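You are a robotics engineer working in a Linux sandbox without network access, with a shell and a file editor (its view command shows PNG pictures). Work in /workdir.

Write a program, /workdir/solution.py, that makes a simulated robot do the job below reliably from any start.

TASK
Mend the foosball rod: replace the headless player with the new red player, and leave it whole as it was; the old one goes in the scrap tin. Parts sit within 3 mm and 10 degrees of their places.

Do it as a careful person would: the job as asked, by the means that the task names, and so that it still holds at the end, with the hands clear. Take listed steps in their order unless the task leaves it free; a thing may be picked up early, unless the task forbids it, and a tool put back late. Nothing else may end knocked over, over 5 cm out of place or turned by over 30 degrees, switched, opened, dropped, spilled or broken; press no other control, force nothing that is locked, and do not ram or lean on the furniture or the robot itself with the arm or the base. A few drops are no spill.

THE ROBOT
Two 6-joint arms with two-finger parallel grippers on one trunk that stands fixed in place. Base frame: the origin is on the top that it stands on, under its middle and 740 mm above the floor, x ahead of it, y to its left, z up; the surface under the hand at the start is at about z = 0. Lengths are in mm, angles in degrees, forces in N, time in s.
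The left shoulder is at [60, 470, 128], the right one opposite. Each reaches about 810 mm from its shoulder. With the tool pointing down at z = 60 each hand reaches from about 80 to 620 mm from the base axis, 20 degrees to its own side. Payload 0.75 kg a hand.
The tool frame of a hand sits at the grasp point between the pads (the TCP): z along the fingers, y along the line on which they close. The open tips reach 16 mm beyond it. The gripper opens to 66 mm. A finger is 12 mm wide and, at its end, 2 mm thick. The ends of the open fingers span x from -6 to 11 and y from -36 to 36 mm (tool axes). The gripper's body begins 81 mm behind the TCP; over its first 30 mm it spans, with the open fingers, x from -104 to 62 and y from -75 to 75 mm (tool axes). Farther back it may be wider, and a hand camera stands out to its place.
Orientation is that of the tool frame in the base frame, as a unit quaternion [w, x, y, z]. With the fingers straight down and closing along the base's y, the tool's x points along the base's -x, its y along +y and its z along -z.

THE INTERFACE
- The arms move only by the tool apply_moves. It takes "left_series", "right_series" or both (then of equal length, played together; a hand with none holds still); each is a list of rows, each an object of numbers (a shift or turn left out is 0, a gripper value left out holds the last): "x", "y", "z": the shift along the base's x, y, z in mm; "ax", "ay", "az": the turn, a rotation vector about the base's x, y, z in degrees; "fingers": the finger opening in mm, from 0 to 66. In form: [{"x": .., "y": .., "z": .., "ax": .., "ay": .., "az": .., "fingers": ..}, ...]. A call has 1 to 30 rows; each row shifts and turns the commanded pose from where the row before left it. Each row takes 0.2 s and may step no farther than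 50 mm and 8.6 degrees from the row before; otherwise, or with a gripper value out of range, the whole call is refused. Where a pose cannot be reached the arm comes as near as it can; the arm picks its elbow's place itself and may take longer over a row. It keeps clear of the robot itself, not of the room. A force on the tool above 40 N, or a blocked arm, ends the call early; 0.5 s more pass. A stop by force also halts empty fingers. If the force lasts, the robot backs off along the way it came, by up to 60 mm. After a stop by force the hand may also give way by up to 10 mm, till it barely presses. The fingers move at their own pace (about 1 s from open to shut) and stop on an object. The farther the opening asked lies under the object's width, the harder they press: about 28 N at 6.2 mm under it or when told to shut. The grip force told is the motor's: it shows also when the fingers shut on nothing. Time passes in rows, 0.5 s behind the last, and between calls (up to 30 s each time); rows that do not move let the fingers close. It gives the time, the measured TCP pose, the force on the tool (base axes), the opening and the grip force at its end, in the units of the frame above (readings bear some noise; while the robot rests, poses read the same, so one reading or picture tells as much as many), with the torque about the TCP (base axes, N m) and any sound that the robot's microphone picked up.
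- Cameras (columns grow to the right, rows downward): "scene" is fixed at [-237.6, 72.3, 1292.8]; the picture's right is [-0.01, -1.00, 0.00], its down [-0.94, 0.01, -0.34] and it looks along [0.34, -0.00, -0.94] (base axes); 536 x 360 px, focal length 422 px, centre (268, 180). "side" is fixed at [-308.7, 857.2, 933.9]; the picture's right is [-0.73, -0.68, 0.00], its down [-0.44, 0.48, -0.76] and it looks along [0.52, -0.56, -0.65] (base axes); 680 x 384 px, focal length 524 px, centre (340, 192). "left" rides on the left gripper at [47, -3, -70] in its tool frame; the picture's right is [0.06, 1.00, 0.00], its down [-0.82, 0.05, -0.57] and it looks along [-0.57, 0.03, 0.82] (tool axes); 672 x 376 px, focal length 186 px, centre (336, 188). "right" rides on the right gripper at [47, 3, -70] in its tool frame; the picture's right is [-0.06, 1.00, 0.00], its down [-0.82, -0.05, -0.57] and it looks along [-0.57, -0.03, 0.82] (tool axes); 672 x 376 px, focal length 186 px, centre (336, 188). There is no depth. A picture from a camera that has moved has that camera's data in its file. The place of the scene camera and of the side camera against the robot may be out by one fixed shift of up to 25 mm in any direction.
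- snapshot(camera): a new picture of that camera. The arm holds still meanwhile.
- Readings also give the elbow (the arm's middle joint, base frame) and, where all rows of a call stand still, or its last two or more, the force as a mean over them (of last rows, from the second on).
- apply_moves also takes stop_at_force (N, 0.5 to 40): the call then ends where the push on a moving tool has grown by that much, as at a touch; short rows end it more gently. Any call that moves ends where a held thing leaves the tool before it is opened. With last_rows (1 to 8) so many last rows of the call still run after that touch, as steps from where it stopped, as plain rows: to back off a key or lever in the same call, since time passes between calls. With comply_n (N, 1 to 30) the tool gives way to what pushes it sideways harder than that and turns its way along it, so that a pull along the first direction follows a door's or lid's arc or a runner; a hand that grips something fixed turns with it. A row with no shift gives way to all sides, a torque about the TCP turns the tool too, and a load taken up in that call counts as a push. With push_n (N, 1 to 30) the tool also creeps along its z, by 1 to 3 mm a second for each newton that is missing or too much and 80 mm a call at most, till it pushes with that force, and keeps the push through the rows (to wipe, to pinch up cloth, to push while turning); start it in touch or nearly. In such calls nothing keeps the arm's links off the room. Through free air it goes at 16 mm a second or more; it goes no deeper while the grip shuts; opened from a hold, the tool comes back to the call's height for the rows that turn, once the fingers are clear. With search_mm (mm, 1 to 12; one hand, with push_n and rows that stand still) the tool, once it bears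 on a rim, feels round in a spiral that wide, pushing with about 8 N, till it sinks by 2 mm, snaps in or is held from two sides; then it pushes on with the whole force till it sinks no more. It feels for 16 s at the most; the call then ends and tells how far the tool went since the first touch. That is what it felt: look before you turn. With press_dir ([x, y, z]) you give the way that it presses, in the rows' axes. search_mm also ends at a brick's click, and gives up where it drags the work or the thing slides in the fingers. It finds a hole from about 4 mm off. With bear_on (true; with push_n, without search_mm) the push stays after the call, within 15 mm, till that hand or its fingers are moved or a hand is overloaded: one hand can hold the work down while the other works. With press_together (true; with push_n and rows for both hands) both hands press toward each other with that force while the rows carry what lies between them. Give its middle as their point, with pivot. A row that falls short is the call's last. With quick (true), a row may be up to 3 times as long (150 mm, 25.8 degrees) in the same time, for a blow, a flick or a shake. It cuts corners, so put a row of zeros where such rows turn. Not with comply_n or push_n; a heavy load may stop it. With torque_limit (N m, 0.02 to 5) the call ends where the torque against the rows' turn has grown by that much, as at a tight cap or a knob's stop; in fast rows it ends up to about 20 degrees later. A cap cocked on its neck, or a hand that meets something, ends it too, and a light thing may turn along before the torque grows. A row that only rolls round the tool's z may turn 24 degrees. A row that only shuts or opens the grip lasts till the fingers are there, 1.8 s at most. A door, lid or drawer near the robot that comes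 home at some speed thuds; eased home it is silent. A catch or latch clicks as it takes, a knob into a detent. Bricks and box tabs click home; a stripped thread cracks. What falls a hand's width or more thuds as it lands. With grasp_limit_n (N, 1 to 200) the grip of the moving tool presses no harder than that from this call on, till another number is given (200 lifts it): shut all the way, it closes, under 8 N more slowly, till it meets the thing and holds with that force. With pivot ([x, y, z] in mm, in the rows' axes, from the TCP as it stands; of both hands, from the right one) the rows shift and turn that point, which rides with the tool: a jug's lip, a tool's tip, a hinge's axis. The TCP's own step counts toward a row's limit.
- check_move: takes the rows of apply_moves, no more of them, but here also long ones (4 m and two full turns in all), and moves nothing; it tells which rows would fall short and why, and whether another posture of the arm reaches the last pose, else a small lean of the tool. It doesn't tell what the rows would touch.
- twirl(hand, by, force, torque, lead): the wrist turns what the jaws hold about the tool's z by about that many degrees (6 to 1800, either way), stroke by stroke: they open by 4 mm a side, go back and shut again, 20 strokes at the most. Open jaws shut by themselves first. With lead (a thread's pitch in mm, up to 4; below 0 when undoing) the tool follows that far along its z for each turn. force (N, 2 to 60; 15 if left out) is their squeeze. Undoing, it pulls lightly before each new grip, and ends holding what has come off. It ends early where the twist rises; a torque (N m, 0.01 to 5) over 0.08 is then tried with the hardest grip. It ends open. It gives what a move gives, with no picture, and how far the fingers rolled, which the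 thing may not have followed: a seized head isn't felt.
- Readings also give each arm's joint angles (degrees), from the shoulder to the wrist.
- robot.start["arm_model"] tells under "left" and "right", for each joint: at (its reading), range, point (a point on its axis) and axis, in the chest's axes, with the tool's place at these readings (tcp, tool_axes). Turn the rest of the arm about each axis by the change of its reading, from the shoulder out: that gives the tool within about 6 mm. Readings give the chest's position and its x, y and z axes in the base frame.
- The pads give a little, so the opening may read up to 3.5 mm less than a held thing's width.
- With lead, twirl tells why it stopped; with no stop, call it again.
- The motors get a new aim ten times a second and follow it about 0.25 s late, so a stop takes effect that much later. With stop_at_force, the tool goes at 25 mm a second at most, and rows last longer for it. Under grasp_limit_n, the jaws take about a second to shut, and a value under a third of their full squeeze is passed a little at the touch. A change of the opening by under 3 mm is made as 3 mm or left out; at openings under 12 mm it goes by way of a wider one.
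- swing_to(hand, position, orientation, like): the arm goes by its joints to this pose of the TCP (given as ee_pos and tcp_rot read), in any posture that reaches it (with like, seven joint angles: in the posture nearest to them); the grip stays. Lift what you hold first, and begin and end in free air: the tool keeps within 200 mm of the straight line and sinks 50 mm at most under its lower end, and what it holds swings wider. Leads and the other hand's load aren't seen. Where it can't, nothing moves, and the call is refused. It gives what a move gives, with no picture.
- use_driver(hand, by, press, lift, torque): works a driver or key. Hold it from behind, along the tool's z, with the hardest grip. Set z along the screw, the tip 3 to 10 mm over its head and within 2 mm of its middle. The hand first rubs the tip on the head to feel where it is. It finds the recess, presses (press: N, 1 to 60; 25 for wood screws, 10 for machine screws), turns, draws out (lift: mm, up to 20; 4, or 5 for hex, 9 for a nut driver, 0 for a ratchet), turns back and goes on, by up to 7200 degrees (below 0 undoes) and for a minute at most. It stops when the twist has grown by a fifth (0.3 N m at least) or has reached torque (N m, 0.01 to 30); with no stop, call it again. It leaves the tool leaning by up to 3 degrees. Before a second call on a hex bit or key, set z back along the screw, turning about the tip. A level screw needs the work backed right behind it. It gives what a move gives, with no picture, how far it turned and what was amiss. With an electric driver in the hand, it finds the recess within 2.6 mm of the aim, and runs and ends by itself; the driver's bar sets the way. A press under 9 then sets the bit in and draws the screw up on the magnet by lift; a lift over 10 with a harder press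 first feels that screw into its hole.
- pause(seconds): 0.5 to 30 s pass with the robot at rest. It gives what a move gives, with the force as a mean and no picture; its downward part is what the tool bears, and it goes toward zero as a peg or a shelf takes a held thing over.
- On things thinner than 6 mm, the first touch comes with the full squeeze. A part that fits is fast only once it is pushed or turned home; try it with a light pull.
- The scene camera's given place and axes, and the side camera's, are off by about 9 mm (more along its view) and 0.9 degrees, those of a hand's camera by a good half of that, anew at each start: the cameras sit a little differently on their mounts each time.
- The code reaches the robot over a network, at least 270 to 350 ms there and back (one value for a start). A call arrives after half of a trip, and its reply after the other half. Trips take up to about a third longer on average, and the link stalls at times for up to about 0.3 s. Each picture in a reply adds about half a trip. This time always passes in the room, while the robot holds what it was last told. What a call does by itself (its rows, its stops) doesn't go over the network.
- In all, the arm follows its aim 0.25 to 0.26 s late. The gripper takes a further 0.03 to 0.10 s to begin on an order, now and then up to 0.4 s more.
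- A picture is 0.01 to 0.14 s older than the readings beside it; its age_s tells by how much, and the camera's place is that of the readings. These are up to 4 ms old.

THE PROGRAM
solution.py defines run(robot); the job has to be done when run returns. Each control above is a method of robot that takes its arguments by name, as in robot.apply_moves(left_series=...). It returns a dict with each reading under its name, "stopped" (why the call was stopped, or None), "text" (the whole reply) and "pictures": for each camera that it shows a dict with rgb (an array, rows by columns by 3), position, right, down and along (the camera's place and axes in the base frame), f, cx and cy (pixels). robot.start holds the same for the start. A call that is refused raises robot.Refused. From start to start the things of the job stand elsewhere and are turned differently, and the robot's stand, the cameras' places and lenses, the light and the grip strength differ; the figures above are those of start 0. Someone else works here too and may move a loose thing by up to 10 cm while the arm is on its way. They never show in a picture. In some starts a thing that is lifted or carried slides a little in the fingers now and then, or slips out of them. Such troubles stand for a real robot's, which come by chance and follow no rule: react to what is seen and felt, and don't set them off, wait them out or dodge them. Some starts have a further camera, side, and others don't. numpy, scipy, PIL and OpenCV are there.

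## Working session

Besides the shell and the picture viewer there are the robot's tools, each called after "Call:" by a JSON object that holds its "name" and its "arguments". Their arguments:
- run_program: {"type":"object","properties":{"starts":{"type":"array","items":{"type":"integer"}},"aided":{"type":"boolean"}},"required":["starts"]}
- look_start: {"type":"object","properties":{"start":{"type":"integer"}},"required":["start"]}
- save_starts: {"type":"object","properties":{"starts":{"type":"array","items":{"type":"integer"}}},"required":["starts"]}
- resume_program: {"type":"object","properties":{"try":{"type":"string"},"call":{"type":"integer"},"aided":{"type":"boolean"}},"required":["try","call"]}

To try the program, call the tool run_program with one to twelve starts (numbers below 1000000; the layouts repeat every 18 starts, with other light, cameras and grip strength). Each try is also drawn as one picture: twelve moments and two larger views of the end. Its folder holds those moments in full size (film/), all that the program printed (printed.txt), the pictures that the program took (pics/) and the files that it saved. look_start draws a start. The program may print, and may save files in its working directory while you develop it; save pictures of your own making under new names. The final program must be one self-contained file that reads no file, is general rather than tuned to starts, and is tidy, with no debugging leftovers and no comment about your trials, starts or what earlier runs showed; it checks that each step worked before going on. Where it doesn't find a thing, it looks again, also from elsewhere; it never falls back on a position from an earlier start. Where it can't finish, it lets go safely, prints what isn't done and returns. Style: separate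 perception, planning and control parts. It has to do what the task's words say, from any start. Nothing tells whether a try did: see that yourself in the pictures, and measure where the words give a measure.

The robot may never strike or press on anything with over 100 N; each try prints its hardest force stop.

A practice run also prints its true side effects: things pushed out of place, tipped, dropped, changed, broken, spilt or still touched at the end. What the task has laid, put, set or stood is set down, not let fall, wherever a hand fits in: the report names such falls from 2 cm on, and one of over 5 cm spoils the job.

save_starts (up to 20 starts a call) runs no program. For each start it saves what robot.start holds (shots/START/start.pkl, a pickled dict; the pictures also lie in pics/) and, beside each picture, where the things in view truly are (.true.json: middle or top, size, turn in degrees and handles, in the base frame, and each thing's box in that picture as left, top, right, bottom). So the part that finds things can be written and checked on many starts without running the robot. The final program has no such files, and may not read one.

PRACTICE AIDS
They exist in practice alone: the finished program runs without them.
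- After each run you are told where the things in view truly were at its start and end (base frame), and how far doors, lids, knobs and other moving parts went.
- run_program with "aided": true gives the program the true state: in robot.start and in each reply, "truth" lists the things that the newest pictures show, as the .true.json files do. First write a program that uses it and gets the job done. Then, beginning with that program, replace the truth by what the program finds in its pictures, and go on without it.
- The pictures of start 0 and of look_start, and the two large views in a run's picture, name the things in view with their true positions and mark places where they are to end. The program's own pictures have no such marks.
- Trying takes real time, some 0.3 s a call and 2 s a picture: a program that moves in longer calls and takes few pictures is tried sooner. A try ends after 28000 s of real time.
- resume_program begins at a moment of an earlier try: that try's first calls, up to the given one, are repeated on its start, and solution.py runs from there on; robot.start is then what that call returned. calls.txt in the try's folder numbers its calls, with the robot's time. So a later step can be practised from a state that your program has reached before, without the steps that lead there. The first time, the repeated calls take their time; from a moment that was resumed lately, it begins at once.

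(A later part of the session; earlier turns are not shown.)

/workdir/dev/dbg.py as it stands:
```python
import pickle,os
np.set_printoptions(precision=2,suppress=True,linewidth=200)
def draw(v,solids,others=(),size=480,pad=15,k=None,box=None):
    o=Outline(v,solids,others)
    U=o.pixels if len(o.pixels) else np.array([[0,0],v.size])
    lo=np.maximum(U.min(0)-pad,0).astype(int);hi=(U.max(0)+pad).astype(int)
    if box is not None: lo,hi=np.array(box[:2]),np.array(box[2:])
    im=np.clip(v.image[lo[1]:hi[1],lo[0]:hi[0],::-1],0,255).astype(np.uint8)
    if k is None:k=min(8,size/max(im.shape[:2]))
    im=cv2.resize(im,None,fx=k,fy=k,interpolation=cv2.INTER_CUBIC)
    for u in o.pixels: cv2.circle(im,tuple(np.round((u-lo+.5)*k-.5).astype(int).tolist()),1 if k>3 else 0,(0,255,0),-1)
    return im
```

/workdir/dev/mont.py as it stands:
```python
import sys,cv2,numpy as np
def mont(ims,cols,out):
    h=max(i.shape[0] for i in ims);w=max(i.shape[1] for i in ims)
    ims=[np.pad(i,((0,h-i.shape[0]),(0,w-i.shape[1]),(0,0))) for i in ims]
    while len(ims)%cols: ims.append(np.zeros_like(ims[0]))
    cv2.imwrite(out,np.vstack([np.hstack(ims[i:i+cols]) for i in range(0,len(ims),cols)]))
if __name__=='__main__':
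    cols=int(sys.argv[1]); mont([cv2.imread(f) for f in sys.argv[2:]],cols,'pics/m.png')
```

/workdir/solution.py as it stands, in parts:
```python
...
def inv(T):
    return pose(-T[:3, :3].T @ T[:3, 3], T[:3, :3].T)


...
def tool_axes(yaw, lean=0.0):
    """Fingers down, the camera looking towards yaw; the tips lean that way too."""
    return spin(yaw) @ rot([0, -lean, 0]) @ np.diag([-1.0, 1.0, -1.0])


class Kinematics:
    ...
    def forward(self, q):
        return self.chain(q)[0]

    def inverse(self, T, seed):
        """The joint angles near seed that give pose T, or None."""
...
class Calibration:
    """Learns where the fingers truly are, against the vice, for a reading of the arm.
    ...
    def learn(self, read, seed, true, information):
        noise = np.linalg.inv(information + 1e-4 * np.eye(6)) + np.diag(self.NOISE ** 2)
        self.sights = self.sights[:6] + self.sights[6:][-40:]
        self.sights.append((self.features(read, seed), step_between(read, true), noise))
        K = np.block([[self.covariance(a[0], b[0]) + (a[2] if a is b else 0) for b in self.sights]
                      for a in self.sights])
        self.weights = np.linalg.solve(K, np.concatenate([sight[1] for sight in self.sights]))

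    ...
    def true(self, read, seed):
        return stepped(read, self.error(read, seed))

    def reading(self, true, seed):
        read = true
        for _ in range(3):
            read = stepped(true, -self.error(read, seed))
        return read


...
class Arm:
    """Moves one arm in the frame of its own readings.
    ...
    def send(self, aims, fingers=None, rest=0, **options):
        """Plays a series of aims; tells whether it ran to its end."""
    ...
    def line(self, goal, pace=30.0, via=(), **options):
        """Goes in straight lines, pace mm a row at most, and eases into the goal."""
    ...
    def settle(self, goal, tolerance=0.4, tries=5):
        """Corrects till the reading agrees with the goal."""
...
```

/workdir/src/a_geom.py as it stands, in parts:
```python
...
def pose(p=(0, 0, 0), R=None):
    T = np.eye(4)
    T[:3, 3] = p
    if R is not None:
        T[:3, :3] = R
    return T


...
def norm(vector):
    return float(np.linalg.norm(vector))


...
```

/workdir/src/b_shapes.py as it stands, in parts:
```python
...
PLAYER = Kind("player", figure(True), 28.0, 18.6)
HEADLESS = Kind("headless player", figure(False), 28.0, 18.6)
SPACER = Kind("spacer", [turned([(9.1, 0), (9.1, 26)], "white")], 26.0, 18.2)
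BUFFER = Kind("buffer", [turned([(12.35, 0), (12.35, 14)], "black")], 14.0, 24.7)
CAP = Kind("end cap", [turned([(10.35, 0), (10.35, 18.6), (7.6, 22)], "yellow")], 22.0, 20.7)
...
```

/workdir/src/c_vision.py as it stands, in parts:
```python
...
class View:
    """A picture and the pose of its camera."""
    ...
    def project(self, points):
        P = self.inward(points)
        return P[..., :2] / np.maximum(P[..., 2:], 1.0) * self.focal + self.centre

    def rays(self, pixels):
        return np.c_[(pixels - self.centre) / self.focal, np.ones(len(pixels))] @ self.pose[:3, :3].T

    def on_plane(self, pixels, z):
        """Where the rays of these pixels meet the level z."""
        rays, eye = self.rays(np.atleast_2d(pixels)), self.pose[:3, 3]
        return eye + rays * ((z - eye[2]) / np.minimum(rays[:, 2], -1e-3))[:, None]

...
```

```bash
cd /workdir; head -75 runs/006_start7/printed.txt
```

```text
mount 0.8508917163643508 [ 41.7    1.4  -74.96]
go [  0.  20. 320.] [-2.2  -0.4   1.7  -0.49  1.13 -0.32] [ 1.7 -0.1  7.5] 66.0 None
   look a 0.91 306 [-1.3   2.39 -1.05 -0.21  0.74 -1.86]
go [ 70.  40. 290.] [ 2.29 -0.42  2.68 -0.83 -0.1   0.14] [-7.1  4.9 -4.8] 66.0 None
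   look b 0.88 377 [-0.31  2.03  0.48  0.08  0.06 -0.04]
go [  0.  10. 285.] [-0.73  2.55  2.64 -0.34 -0.74 -0.33] [ 7.9 -9.1  9.1] 66.0 None
   look b 0.92 345 [-1.95 -0.97  0.11  0.13  0.08 -0.22]
go [  0.   0. 280.] [-0.88  0.18  1.07 -0.14 -0.03  0.24] [-3.   5.4 -2.1] 66.0 None
   look b 0.91 363 [ 0.45 -0.38 -0.61  0.12 -0.    0.11]
grip 42 42.0
go [  0.   0. 268.] [-0.51 -0.53 -0.12  0.03 -0.11 -0.33] [  6.1 -10.1   7.5] 42.0 None
go [  0.   0. 246.] [-0.5   0.44 -0.19 -0.05  0.29  0.2 ] [  6.6 -10.3   6.5] 42.0 None
   look pre0 0.89 447 [-0.04  0.33 -0.13 -0.01  0.03 -0.02]
grip 0 19.8
   held 0.53 70 [-1.45  0.34 18.5 ] [-0.33  0.45  0.1 ]
   look grip0 0.91 353 [ 0.08  0.04 -0.16  0.01 -0.    0.04]
go [  0.     0.   249.61] [-0.09  0.94 -3.91  0.35  0.4   0.04] [-0.6  4.6 -9.2] 19.8 None
go [  0.     0.   255.61] [-0.71  1.3  -3.18  0.66  0.72  0.02] [  3.4  -1.8 -10.8] 19.8 None
go [  0.     0.   263.61] [-2.24  2.46 -1.25  0.82  0.89  0.16] [ 0.4  1.5 -8.4] 19.8 None
go [  0.     0.   273.61] [-2.24  2.42 -2.05  0.9   0.8  -0.18] [-5.3  8.6 -8.1] 19.8 None
   held 0.55 70 [-1.66  0.55 18.33] [-0.99 -0.81  0.06]
   look off0 0.92 314 [ 0.04 -0.18 -0.15  0.03  0.01  0.05]
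go [  0.     0.   298.61] [-2.08  2.15 -1.06  0.9   0.79  0.1 ] [ -6.8  10.7 -10.3] 19.8 None
   held 0.58 68 [-2.15  0.44 18.67] [-1.22 -1.66  0.2 ]
   look above0 0.9 288 [ 0.01 -0.21  0.27  0.04  0.01 -0.12]
go [120.  60. 285.] [-0.85  0.37  0.16  0.47  0.57  0.11] [-9.6  5.4 -7.4] 19.8 None
go [120.    60.    43.61] [-0.9   0.48 -1.21 -0.07  0.18 -0.57] [ 0.5 -0.5  3.1] 19.8 None
   held 0.55 69 [-2.31  0.39 19.22] [-0.78 -1.45  0.27]
go [120.    60.    26.61] [-0.4   0.35 -0.19 -0.06  0.17 -0.38] [ 2.4 -1.4  5.2] 19.8 None
go [120.    60.    21.61] [ 0.01  0.18 -0.08 -0.05  0.16 -0.38] [ 2.4 -2.   4.7] 19.8 None
go [120.    60.    18.61] [-0.1   0.19 -0.28 -0.05  0.16 -0.21] [1.8 0.2 7.3] 19.8 None
go [120.    60.    15.61] [ 0.    0.09  2.52 -0.21  0.16 -0.21] [ 1.  -0.4 13.9] 19.8 None
   held 0.62 69 [-2.33  0.31 19.33] [-0.08 -1.34  0.37]
grip 42 41.9
go [120.    60.    53.61] [-3.54  3.03 -5.56  0.64  1.09 -0.09] [-0.6  1.7 -8.3] 41.9 None
go [120.  60. 285.] [ 2.58 -1.22 -1.96  0.14  0.24 -0.37] [ -9.2   8.6 -10.1] 41.9 None
go [  0.   0. 275.] [ 1.13 -0.42  4.63 -0.52 -0.52  0.61] [ 8.  -9.8  8.3] 41.9 None
   look rod0 0.87 341 [ 0.03 -0.22  0.53  0.02  0.02  0.03]
grip 42 41.9
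go [  0.   0. 268.] [-0.25  0.23  0.11 -0.04 -0.18  0.48] [  7.5 -10.1   7.9] 41.9 None
go [  0.   0. 230.] [-0.16  0.03  0.56 -0.29  0.07 -0.25] [-5.1 10.5 -7.1] 41.9 None
   look pre1 0.85 427 [0.13 0.13 0.32 0.01 0.   0.05]
grip 0 23.8
   held 1.0 26 [-0.27  0.37 21.4 ] [ 0.27 -0.95 -0.46]
   look grip1 0.88 356 [-0.    0.35 -0.44 -0.07 -0.02  0.05]
go [  0.     0.   252.53] [ 0.84 -0.36 -1.07  0.03 -0.09 -0.11] [-7.8  7.5 -8.1] 23.8 None
go [  0.     0.   274.03] [ 0.08 -0.39 -0.58  0.2   0.07  0.15] [ -7.1   9.6 -10.3] 23.8 None
   held 0.92 58 [-1.13  0.38 22.64] [ 0.18 -0.78 -0.06]
   look off1 0.91 311 [-0.15  0.36 -0.84 -0.05  0.    0.04]
go [  0.     0.   299.03] [ 0.99 -1.07 -0.3   0.12 -0.02  0.41] [ -6.7   8.7 -10.8] 23.8 None
   held 0.98 58 [-1.26  0.39 23.11] [ 0.38  1.05 -0.29]
   look above1 0.92 294 [ 0.05  0.15 -0.91 -0.06  0.02  0.07]
go [120. 110. 285.] [-1.37  1.09 -0.61  0.23  0.51 -0.04] [-12.1   4.6  -7.2] 23.8 None
go [120.   110.    44.03] [-0.65 -0.09 -0.23 -0.21 -0.14 -0.35] [ 1.7 -1.8  6.2] 23.8 None
   held 0.98 58 [-1.13  0.33 23.31] [ 0.35  3.35 -0.27]
go [120.   110.    27.03] [ 0.33 -0.61 -0.31 -0.03  0.18  0.16] [ 2.1 -2.   5.5] 23.8 None
go [120.   110.    22.03] [ 0.68 -0.19 -0.3   0.13  0.18 -0.96] [ 2.8 -1.8  5.4] 23.8 None
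go [120.   110.    19.03] [ 0.43 -0.27  0.2  -0.02  0.17  0.18] [ 5.1 -2.5 11.6] 23.8 None
go [120.   110.    16.03] [ 0.46 -0.37  3.1  -0.02  0.17 -0.39] [-0.9  0.3 17.1] 23.8 None
   held 0.98 58 [-0.93  0.33 23.2 ] [0.34 5.25 0.  ]
grip 42 41.9
go [120.   110.    54.03] [-2.07  2.04 -2.1   0.42  0.53 -0.04] [ 1.2 -0.7 -8.5] 41.9 None
go [120. 110. 285.] [ 2.05 -0.3  -1.32  0.15  0.1  -0.36] [-10.9   6.1 -10.7] 41.9 None
go [  0.   0. 275.] [-0.18 -1.3   1.68 -0.28 -0.26  0.64] [-2.1  5.3 -2.6] 41.9 None
   look rod1 0.89 337 [ 0.22  0.6  -0.83 -0.05  0.    0.07]
grip 42 41.9
go [  0.   0. 268.] [ 0.27 -1.87  1.45 -0.29 -0.26  0.5 ] [  7.2 -11.7   8. ] 41.9 None
go [  0.   0. 214.] [ 0.34 -0.14  1.31 -0.22 -0.02 -0.34] [ 0.  -1.7  7.1] 41.9 None
   look pre2 0.9 408 [-0.02 -0.39 -0.35  0.09 -0.01  0.04]
grip 0 18.3
   held 0.72 201 [ 0.43  0.55 29.89] [-0.35  0.98 -0.17]
   look grip2 0.96 212 [-0.64  0.31 -0.3  -0.08 -0.23  0.05]
go [  0.     0.   249.04] [-0.44 -0.18 -3.35 -0.05  0.14 -0.08] [-5.8  6.8 -9.2] 18.3 None
go [  0.     0.   284.54] [ 0.27 -0.47 -2.18  0.03  0.07  0.15] [-6.5  9.8 -9.7] 18.3 None
   held 0.74 225 [-0.12  0.47 29.48] [-0.57 -0.1   0.07]
```

```bash
cd /workdir; cat > dev/load.py <<'E'
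import sys,glob
sys.path.insert(0,'/workdir/dev')
from mont import mont
for f in sorted(glob.glob('/workdir/src/[a-y]_*.py'))+['/workdir/dev/dbg.py']:
    exec(compile(open(f).read(),f,'exec'))
KINDS={k.name:k for k in(PLAYER,HEADLESS,SPACER,BUFFER,CAP)}
E
python3 - <<'E'
exec(open('/workdir/dev/load.py').read())
log=pickle.load(open('runs/006_start7/log.pkl','rb'))
L={e['tag']+('' if e['tag']!='rod' else str(i)):e for i,e in enumerate(log)}
print(list(L))
ims=[]
def cr(t,box=(280,70,390,200),k=3.6):
    e=L[t];im=e['pic']['rgb'][box[1]:box[3],box[0]:box[2],::-1]
    im=cv2.resize(im,None,fx=k,fy=k,interpolation=cv2.INTER_CUBIC);cv2.putText(im,t,(4,16),0,.6,(255,255,0),2);return im
ts=list(L)
mont([cr(t) for t in ['off0','rod0','off1','off2','off3','rod3','left0','left1','left3']]+[cr(ts[-3],(280,130,390,260)),cr(ts[-2],(260,130,370,260)),cr(ts[-1])],4,'pics/m.png')
E
```

```text
['a', 'b', 'pre0', 'grip0', 'off0', 'above0', 'low0', 'down0', 'left0', 'rod0', 'pre1', 'grip1', 'off1', 'above1', 'low1', 'down1', 'left1', 'rod1', 'pre2', 'grip2', 'off2', 'above2', 'low2', 'down2', 'left2', 'rod2', 'pre3', 'grip3', 'off3', 'above3', 'low3', 'down3', 'left3', 'rod3', 'rod36', 'rod37', 'rod38']
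```

View /workdir/pics/m.png

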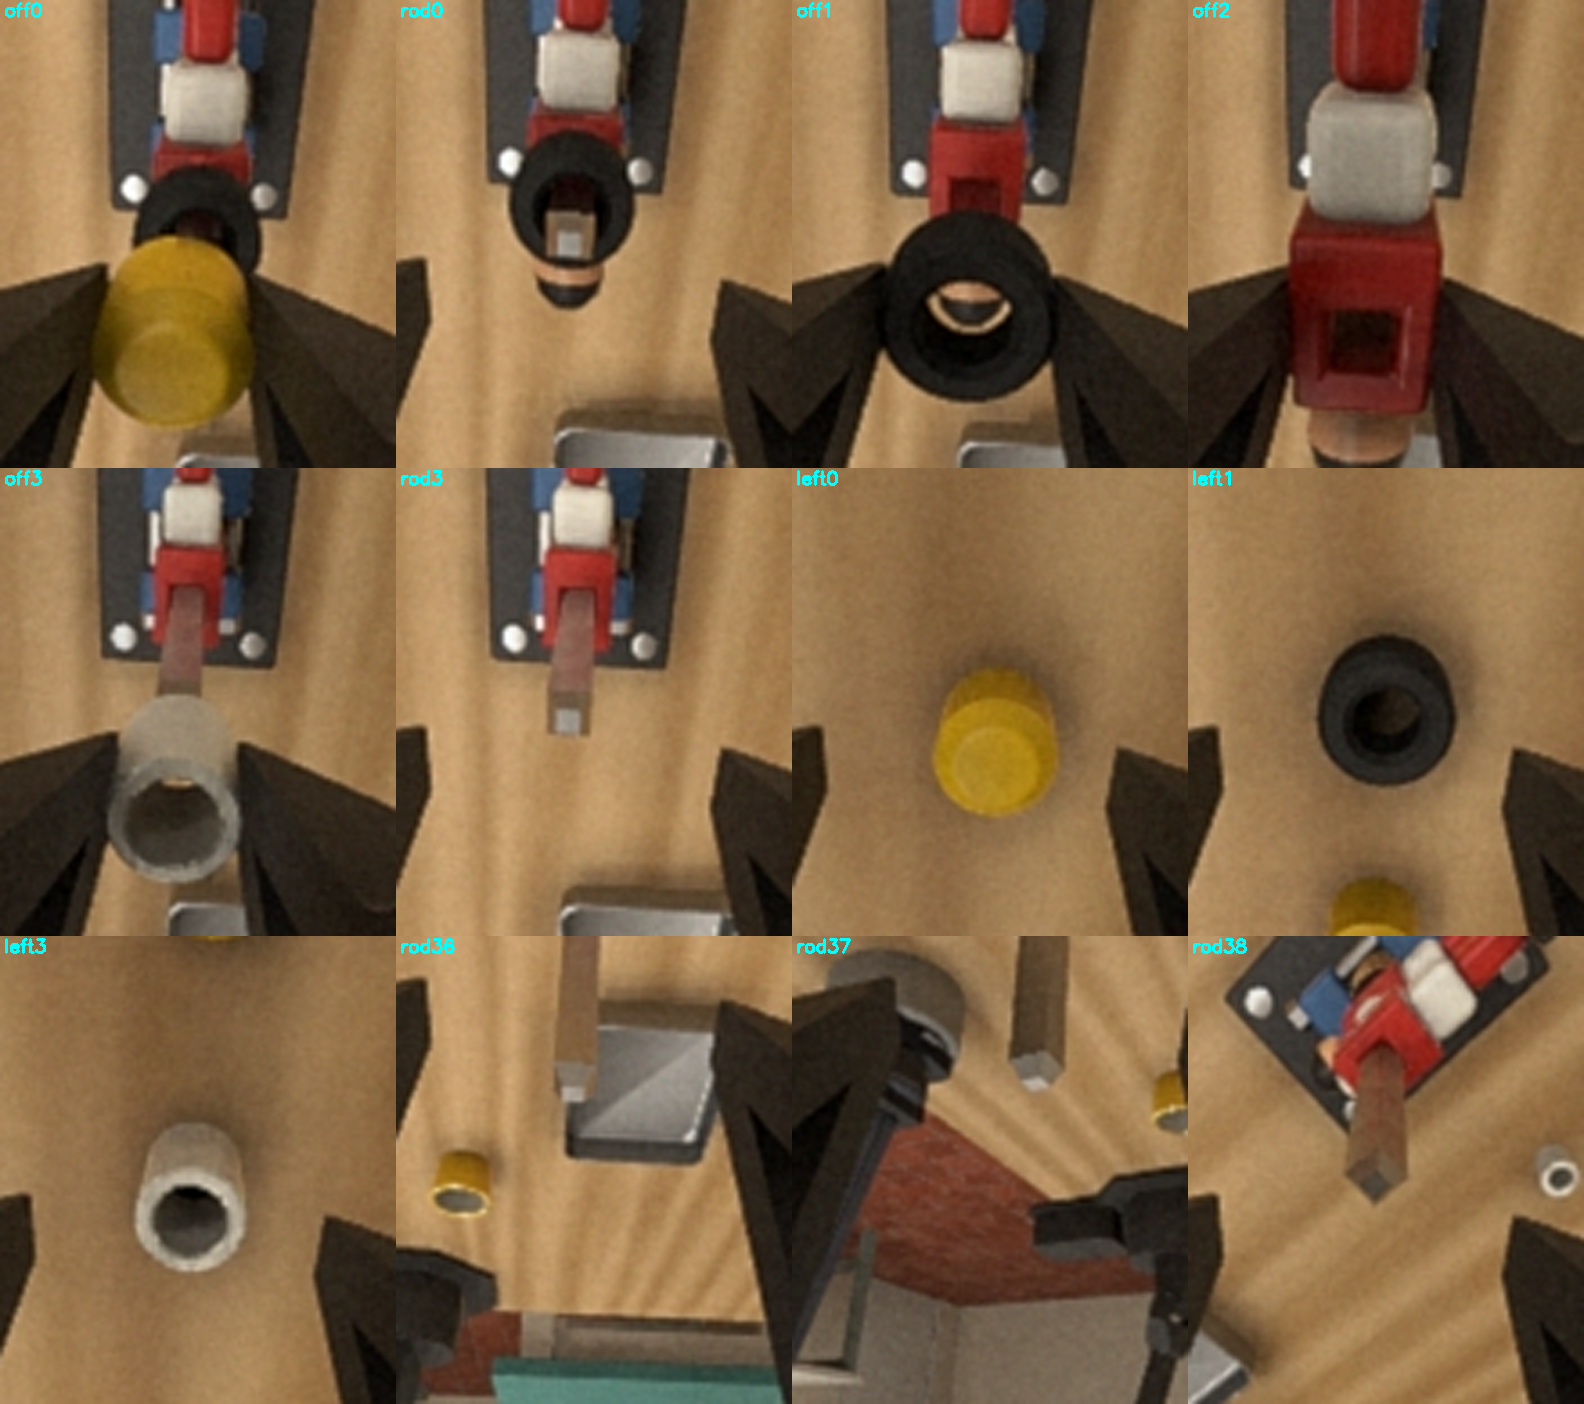

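```bash
cd /workdir; python3 - <<'E'
exec(open('/workdir/dev/load.py').read())
log=pickle.load(open('runs/006_start7/log.pkl','rb'))
L={e['tag']+('' if e['tag']!='rod' else str(i)):e for i,e in enumerate(log)}
def V(t):
    e=L[t];v=View(e['pic']);v.pose=e['hand']@e['mount'];return v
def px(col,row,x,y,box=(280,70)): return np.array([(x-col*396+.5)/3.6-.5+box[0],(y-row*468+.5)/3.6-.5+box[1]])
obs=[('rod0',px(1,0,568,239)),('rod3',px(1,1,568,721)),('rod36',px(1,2,572,1093,(280,130))),('rod37',px(2,2,1036,1080,(260,130))),('rod38',px(3,2,1376,1186))]
A=0;b=0
for t,u in obs:
    v=V(t);r=v.rays(u[None])[0];r/=norm(r);M=np.eye(3)-np.outer(r,r);A=A+M;b=b+M@v.pose[:3,3]
X=np.linalg.solve(A,b);print(X,[V(t).project(X)-u for t,u in obs])
for t,z,pts in(('left1',14,[px(3,1,1353,717),px(3,1,1420,717),px(3,1,1319,717),px(3,1,1454,717)]),('left3',26,[px(0,2,152,1219),px(0,2,229,1219),px(0,2,137,1219),px(0,2,245,1219)])):
    P=V(t).on_plane(np.array(pts),z);print(t,norm(P[0]-P[1]),norm(P[2]-P[3]))
e=L['off2'];v=V('off2');T=e['hand']@e['held'][1];z=T[2,3]+28
P=v.on_plane(np.array([px(3,0,1328,345),px(3,0,1397,345),px(3,0,1318,345),px(3,0,1408,345),px(3,0,1293,345),px(3,0,1433,345)]),z);print(norm(P[0]-P[1]),norm(P[2]-P[3]),norm(P[4]-P[5]))
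v=V('rod3');P=v.on_plane(np.array([px(1,1,556,721),px(1,1,580,721),px(1,1,547,721),px(1,1,590,721)]),X[2]);print(norm(P[0]-P[1]),norm(P[2]-P[3]))
E
tail -5 runs/006_start7/calls.txt; grep -n "^go \[  0.     0.   2[45]" runs/006_start7/printed.txt | head -3
```

```text
[240.16 199.85 240.39] [array([0.46, 1.01]), array([-0.01, -0.22]), array([ 0.26, -0.5 ]), array([-0.38,  0.35]), array([ 0.05, -0.51])]
left1 11.670833553933178 23.515870323724847
left3 12.452219848122716 17.465175595252305
8.889318240455205 11.594726173855811 18.03624123854354
4.12444251329523 7.3896629956251605
118 195.9 s snapshot
119 198.4 s apply_moves
120 198.7 s snapshot
121 202.6 s apply_moves
122 202.9 s snapshot
17:go [  0.     0.   249.61] [-0.09  0.94 -3.91  0.35  0.4   0.04] [-0.6  4.6 -9.2] 19.8 None
18:go [  0.     0.   255.61] [-0.71  1.3  -3.18  0.66  0.72  0.02] [  3.4  -1.8 -10.8] 19.8 None
46:go [  0.     0.   252.53] [ 0.84 -0.36 -1.07  0.03 -0.09 -0.11] [-7.8  7.5 -8.1] 23.8 None
```

```bash
cd /workdir; sed -i 's/^ROD_TOP = .*/ROD_TOP = 240.5/' src/b_shapes.py; cat > dev/e5.py <<'E'
def run(robot):
    log=[]
    try: go(robot,log)
    finally: pickle.dump(log,open('log.pkl','wb'))
def go(robot,log):
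    print(list(robot.start))
    old=pickle.load(open('/workdir/runs/006_start7/log.pkl','rb'))
    st=pickle.load(open('/workdir/shots/7/start.pkl','rb'))
    r=robot.pause(seconds=.5)
    robot.start={**st,**{k:v for k,v in r.items() if k!='pictures'}}
    c=np.array([240.,200,0]);a=Arm(robot,'left');b=Arm(robot,'right');cal=Calibration(a.kin,c)
    R0=Rotation.from_quat(np.roll(st['left_tcp_rot'],-1)).as_matrix()
    told=inv(pose(st['left_ee_pos'],R0))@View(st['pictures']['left']).pose
    for e in old:
        if e['tag'][:3] in('a','b','pre','rod'):cal.learn(View(e['pic']).pose@inv(told),a.q,e['hand'],np.eye(6)*30)
    def now(): return cal.true(a.pose,a.q)
    def at(p,yaw=-90,lean=0): return pose(p,tool_axes(yaw,lean))
    def go(G,n=0,**k):
        R=cal.reading(G,a.q);a.line(R,**k)
        if n:a.settle(R,1.0,n)
    def snap(cam,tag): log.append(dict(tag=tag,pic=robot.snapshot(camera=cam)['pictures'][cam],left=a.pose,right=b.pose,hand=now()))
    go(at([310,200,280]));go(at([310,200,262]),pace=5)
    q=a.kin.inverse(a.aim,a.q);data=[]
    for d,n in((.12,26),(-.12,42)):
        for i in range(n):
            q=q+d*np.array([.5,1,-1,1,1,1]);a.send([a.kin.forward(q)]);data.append(np.r_[q,a.q,a.force])
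    log.append(dict(tag='ramp',data=np.array(data)))
    go(at([361,260,280]));go(at([361,260,60]));go(at([361,260,20]),2,pace=6);a.send([],fingers=0,rest=5);print(a.gap)
    go(at([361,260,260]));go(at([370,0,250],-90,70))
    b.line(at([370,-200,280],90,45));b.line(at([370,-70,235],90,45));snap('right','under');snap('left','under')
    b.line(at([370,-60,215],90,55));snap('right','under')
    b.line(at([370,-190,250],90,45))
    go(at([330,60,200],-90,0),via=[cal.reading(at([370,60,250],-90,30),a.q)]);snap('right','g')
    go(at([380,80,200],-180,0));snap('right','g');snap('scene','g');snap('side','g')
E
cat src/[abce]_*.py dev/dbg.py dev/e5.py > solution.py
```

```text
(no output)
```

Call:
{"name": "resume_program", "arguments": {"try": "006_start7", "call": 122}}

```text
start 7: the program ran to its end; ended at 317 s after 90 calls; force stops 0; side effects: foot cap is still touched; picture: runs/007_start7/film.png
truly, at the start (base frame, mm): rubber buffer middle [240.0, 200.0, 69.0], turned -90.0 degrees; red player middle [240.0, 212.0, 90.0], turned -90.0 degrees; white spacer middle [240.0, 200.0, 117.0], turned -90.0 degrees; red player middle [477.0, 293.0, 14.0], turned 1.0 degrees; white spacer middle [240.0, 200.0, 171.0], turned -90.0 degrees; red player middle [240.0, 212.0, 197.0], turned -90.0 degrees; rubber buffer middle [240.0, 201.0, 219.0], turned -90.0 degrees; yellow end cap middle [240.0, 200.0, 238.0], turned -90.0 degrees; headless player middle [240.0, 222.0, 144.0], turned -90.0 degrees; foot scrap top [290.0, -70.0, 4.0], turned -90.0 degrees; yellow dip pot middle [150.0, -200.0, 19.0], turned -83.0 degrees
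truly, at the end (base frame, mm): rubber buffer middle [240.0, 200.0, 69.0], turned -90.0 degrees; red player middle [240.0, 212.0, 90.0], turned -90.0 degrees; white spacer middle [240.0, 200.0, 117.0], turned -90.0 degrees; red player middle [477.0, 293.0, 14.0], turned 1.0 degrees; white spacer middle [360.0, 210.0, 13.0], turned -93.0 degrees; red player middle [150.0, 284.0, 14.0], turned -90.0 degrees; rubber buffer middle [361.0, 311.0, 7.0], turned -90.0 degrees; yellow end cap middle [377.0, 79.0, 191.0], turned 180.0 degrees; headless player middle [240.0, 222.0, 143.0], turned -90.0 degrees; foot scrap top [290.0, -70.0, 4.0], turned -90.0 degrees; scrap tin middle [290.0, -70.0, 14.0], turned -90.0 degrees; yellow dip pot middle [150.0, -200.0, 19.0], turned -83.0 degrees; stripped foosball game middle [650.0, -220.0, 50.0], turned -94.0 degrees
['stopped', 'text', 'time_s', 'left_ee_pos', 'left_tcp_rot', 'left_wrist_force', 'left_wrist_torque', 'left_finger_gap', 'left_finger_force', 'left_joint angles', 'left_elbow', 'right_ee_pos', 'right_tcp_rot', 'right_wrist_force', 'right_wrist_torque', 'right_finger_gap', 'right_finger_force', 'right_joint angles', 'right_elbow', 'chest position', 'chest axes', 'taken', 'pictures', 'arm_model']
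19.9
```

```bash
cd /workdir; ls runs
```

```text
002_start7
003_start10
003_start2
004_start2
005_start2
006_start7
007_start7
```

```bash
cd /workdir && ls && ls src dev runs && wc -l src/* && cat src/a_geom.py
```

```text
dev
pics
runs
shots
show_truth.py
solution.py
src
start0
dev:
base.py
cal1.pkl
cal2.pkl
cal3.pkl
calib.py
dbg.py
e1.py
e2.py
e3.py
e4.py
e5.py
fing.py
kin.py
load.py
mont.py
shapes0.py
t1.py
t2.py
t3.py
t4.py
t5.py
t6.py
vis0.py

runs:
002_start7
003_start10
003_start2
004_start2
005_start2
006_start7
007_start7

src:
a_geom.py
b_shapes.py
c_vision.py
e_arm.py
  136 src/a_geom.py
  107 src/b_shapes.py
  196 src/c_vision.py
  103 src/e_arm.py
  542 total
"""Mend the foosball rod: swap the headless player for the new one.

Lengths are in mm and angles in degrees; poses are 4 x 4 matrices.
"""
import cv2
import numpy as np
from scipy.spatial import ConvexHull
from scipy.spatial.transform import Rotation


class Trouble(Exception):
    """A step has not worked and cannot be put right."""


# ======================================================================
# Geometry
# ======================================================================

UP = np.array([0.0, 0.0, 1.0])


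def pose(p=(0, 0, 0), R=None):
    T = np.eye(4)
    T[:3, 3] = p
    if R is not None:
        T[:3, :3] = R
    return T


def inv(T):
    return pose(-T[:3, :3].T @ T[:3, 3], T[:3, :3].T)


def apply(T, points):
    return np.asarray(points, float) @ T[:3, :3].T + T[:3, 3]


def rot(vector):
    return Rotation.from_rotvec(np.array(vector, float), degrees=True).as_matrix()


def rotvec(R):
    return Rotation.from_matrix(R).as_rotvec(degrees=True)


def spin(angle):
    return rot([0, 0, angle])


def wrap(angle):
    return (angle + 180.0) % 360.0 - 180.0


def heading(vector):
    return float(np.degrees(np.arctan2(vector[1], vector[0])))


def norm(vector):
    return float(np.linalg.norm(vector))


def shifted(T, shift):
    return pose(T[:3, 3] + shift, T[:3, :3])


def raised(T, height):
    return shifted(T, height * UP)


def at_height(T, z):
    return raised(T, z - T[2, 3])


def step_between(A, B):
    """The shift and the turn, in the outer axes, that take pose A to pose B."""
    return np.r_[B[:3, 3] - A[:3, 3], rotvec(B[:3, :3] @ A[:3, :3].T)]


def stepped(T, step):
    return pose(T[:3, 3] + step[:3], rot(step[3:]) @ T[:3, :3])


def cross_matrix(v):
    return np.array([[0, -v[2], v[1]], [v[2], 0, -v[0]], [-v[1], v[0], 0]])


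def tool_axes(yaw, lean=0.0):
    """Fingers down, the camera looking towards yaw; the tips lean that way too."""
    return spin(yaw) @ rot([0, -lean, 0]) @ np.diag([-1.0, 1.0, -1.0])


class Kinematics:
    """The six working joints of one arm, in the base frame."""

    JOINTS = [0, 1, 3, 4, 5, 6]

    def __init__(self, model, chest):
        self.zero = np.array(model["at"])[self.JOINTS]
        self.limits = np.array(model["range"])[self.JOINTS]
        self.points = apply(chest, np.array(model["point"])[self.JOINTS])
        axes = np.array(model["axis"])[self.JOINTS] @ chest[:3, :3].T
        self.axes = axes / np.linalg.norm(axes, axis=1, keepdims=True)
        tool = Rotation.from_matrix(np.array(model["tool_axes"]).T).as_matrix()
        self.tool = chest @ pose(model["tcp"], tool)
        self.shoulder = self.points[1]

    def chain(self, q):
        """The tool's pose, its Jacobian (per degree) and a point of each joint."""
        turns = Rotation.from_rotvec(self.axes * (q - self.zero)[:, None], degrees=True)
        T, axes, points = np.eye(4), [], []
        for axis, point, R in zip(self.axes, self.points, turns.as_matrix()):
            axes.append(T[:3, :3] @ axis)
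            points.append(apply(T, point))
            T = T @ pose(point - R @ point, R)
        T = T @ self.tool
        axes, points = np.array(axes), np.array(points)
        return T, np.vstack([np.radians(np.cross(axes, T[:3, 3] - points)).T, axes.T]), points

    def forward(self, q):
        return self.chain(q)[0]

    def inverse(self, T, seed):
        """The joint angles near seed that give pose T, or None."""
        q = np.array(seed, float)
        for _ in range(40):
            now, J, _ = self.chain(q)
            miss = step_between(now, T)
            if np.abs(miss).max() < 0.002:
                return q
            change = np.linalg.solve(J.T @ J + 1e-5 * np.eye(6), J.T @ miss)
            q += change * min(1.0, 20.0 / np.abs(change).max())
        return None

    def margin(self, q):
        """How far the nearest joint is from the end of its range."""
        return float(np.minimum(q - self.limits[:, 0], self.limits[:, 1] - q).min())
```

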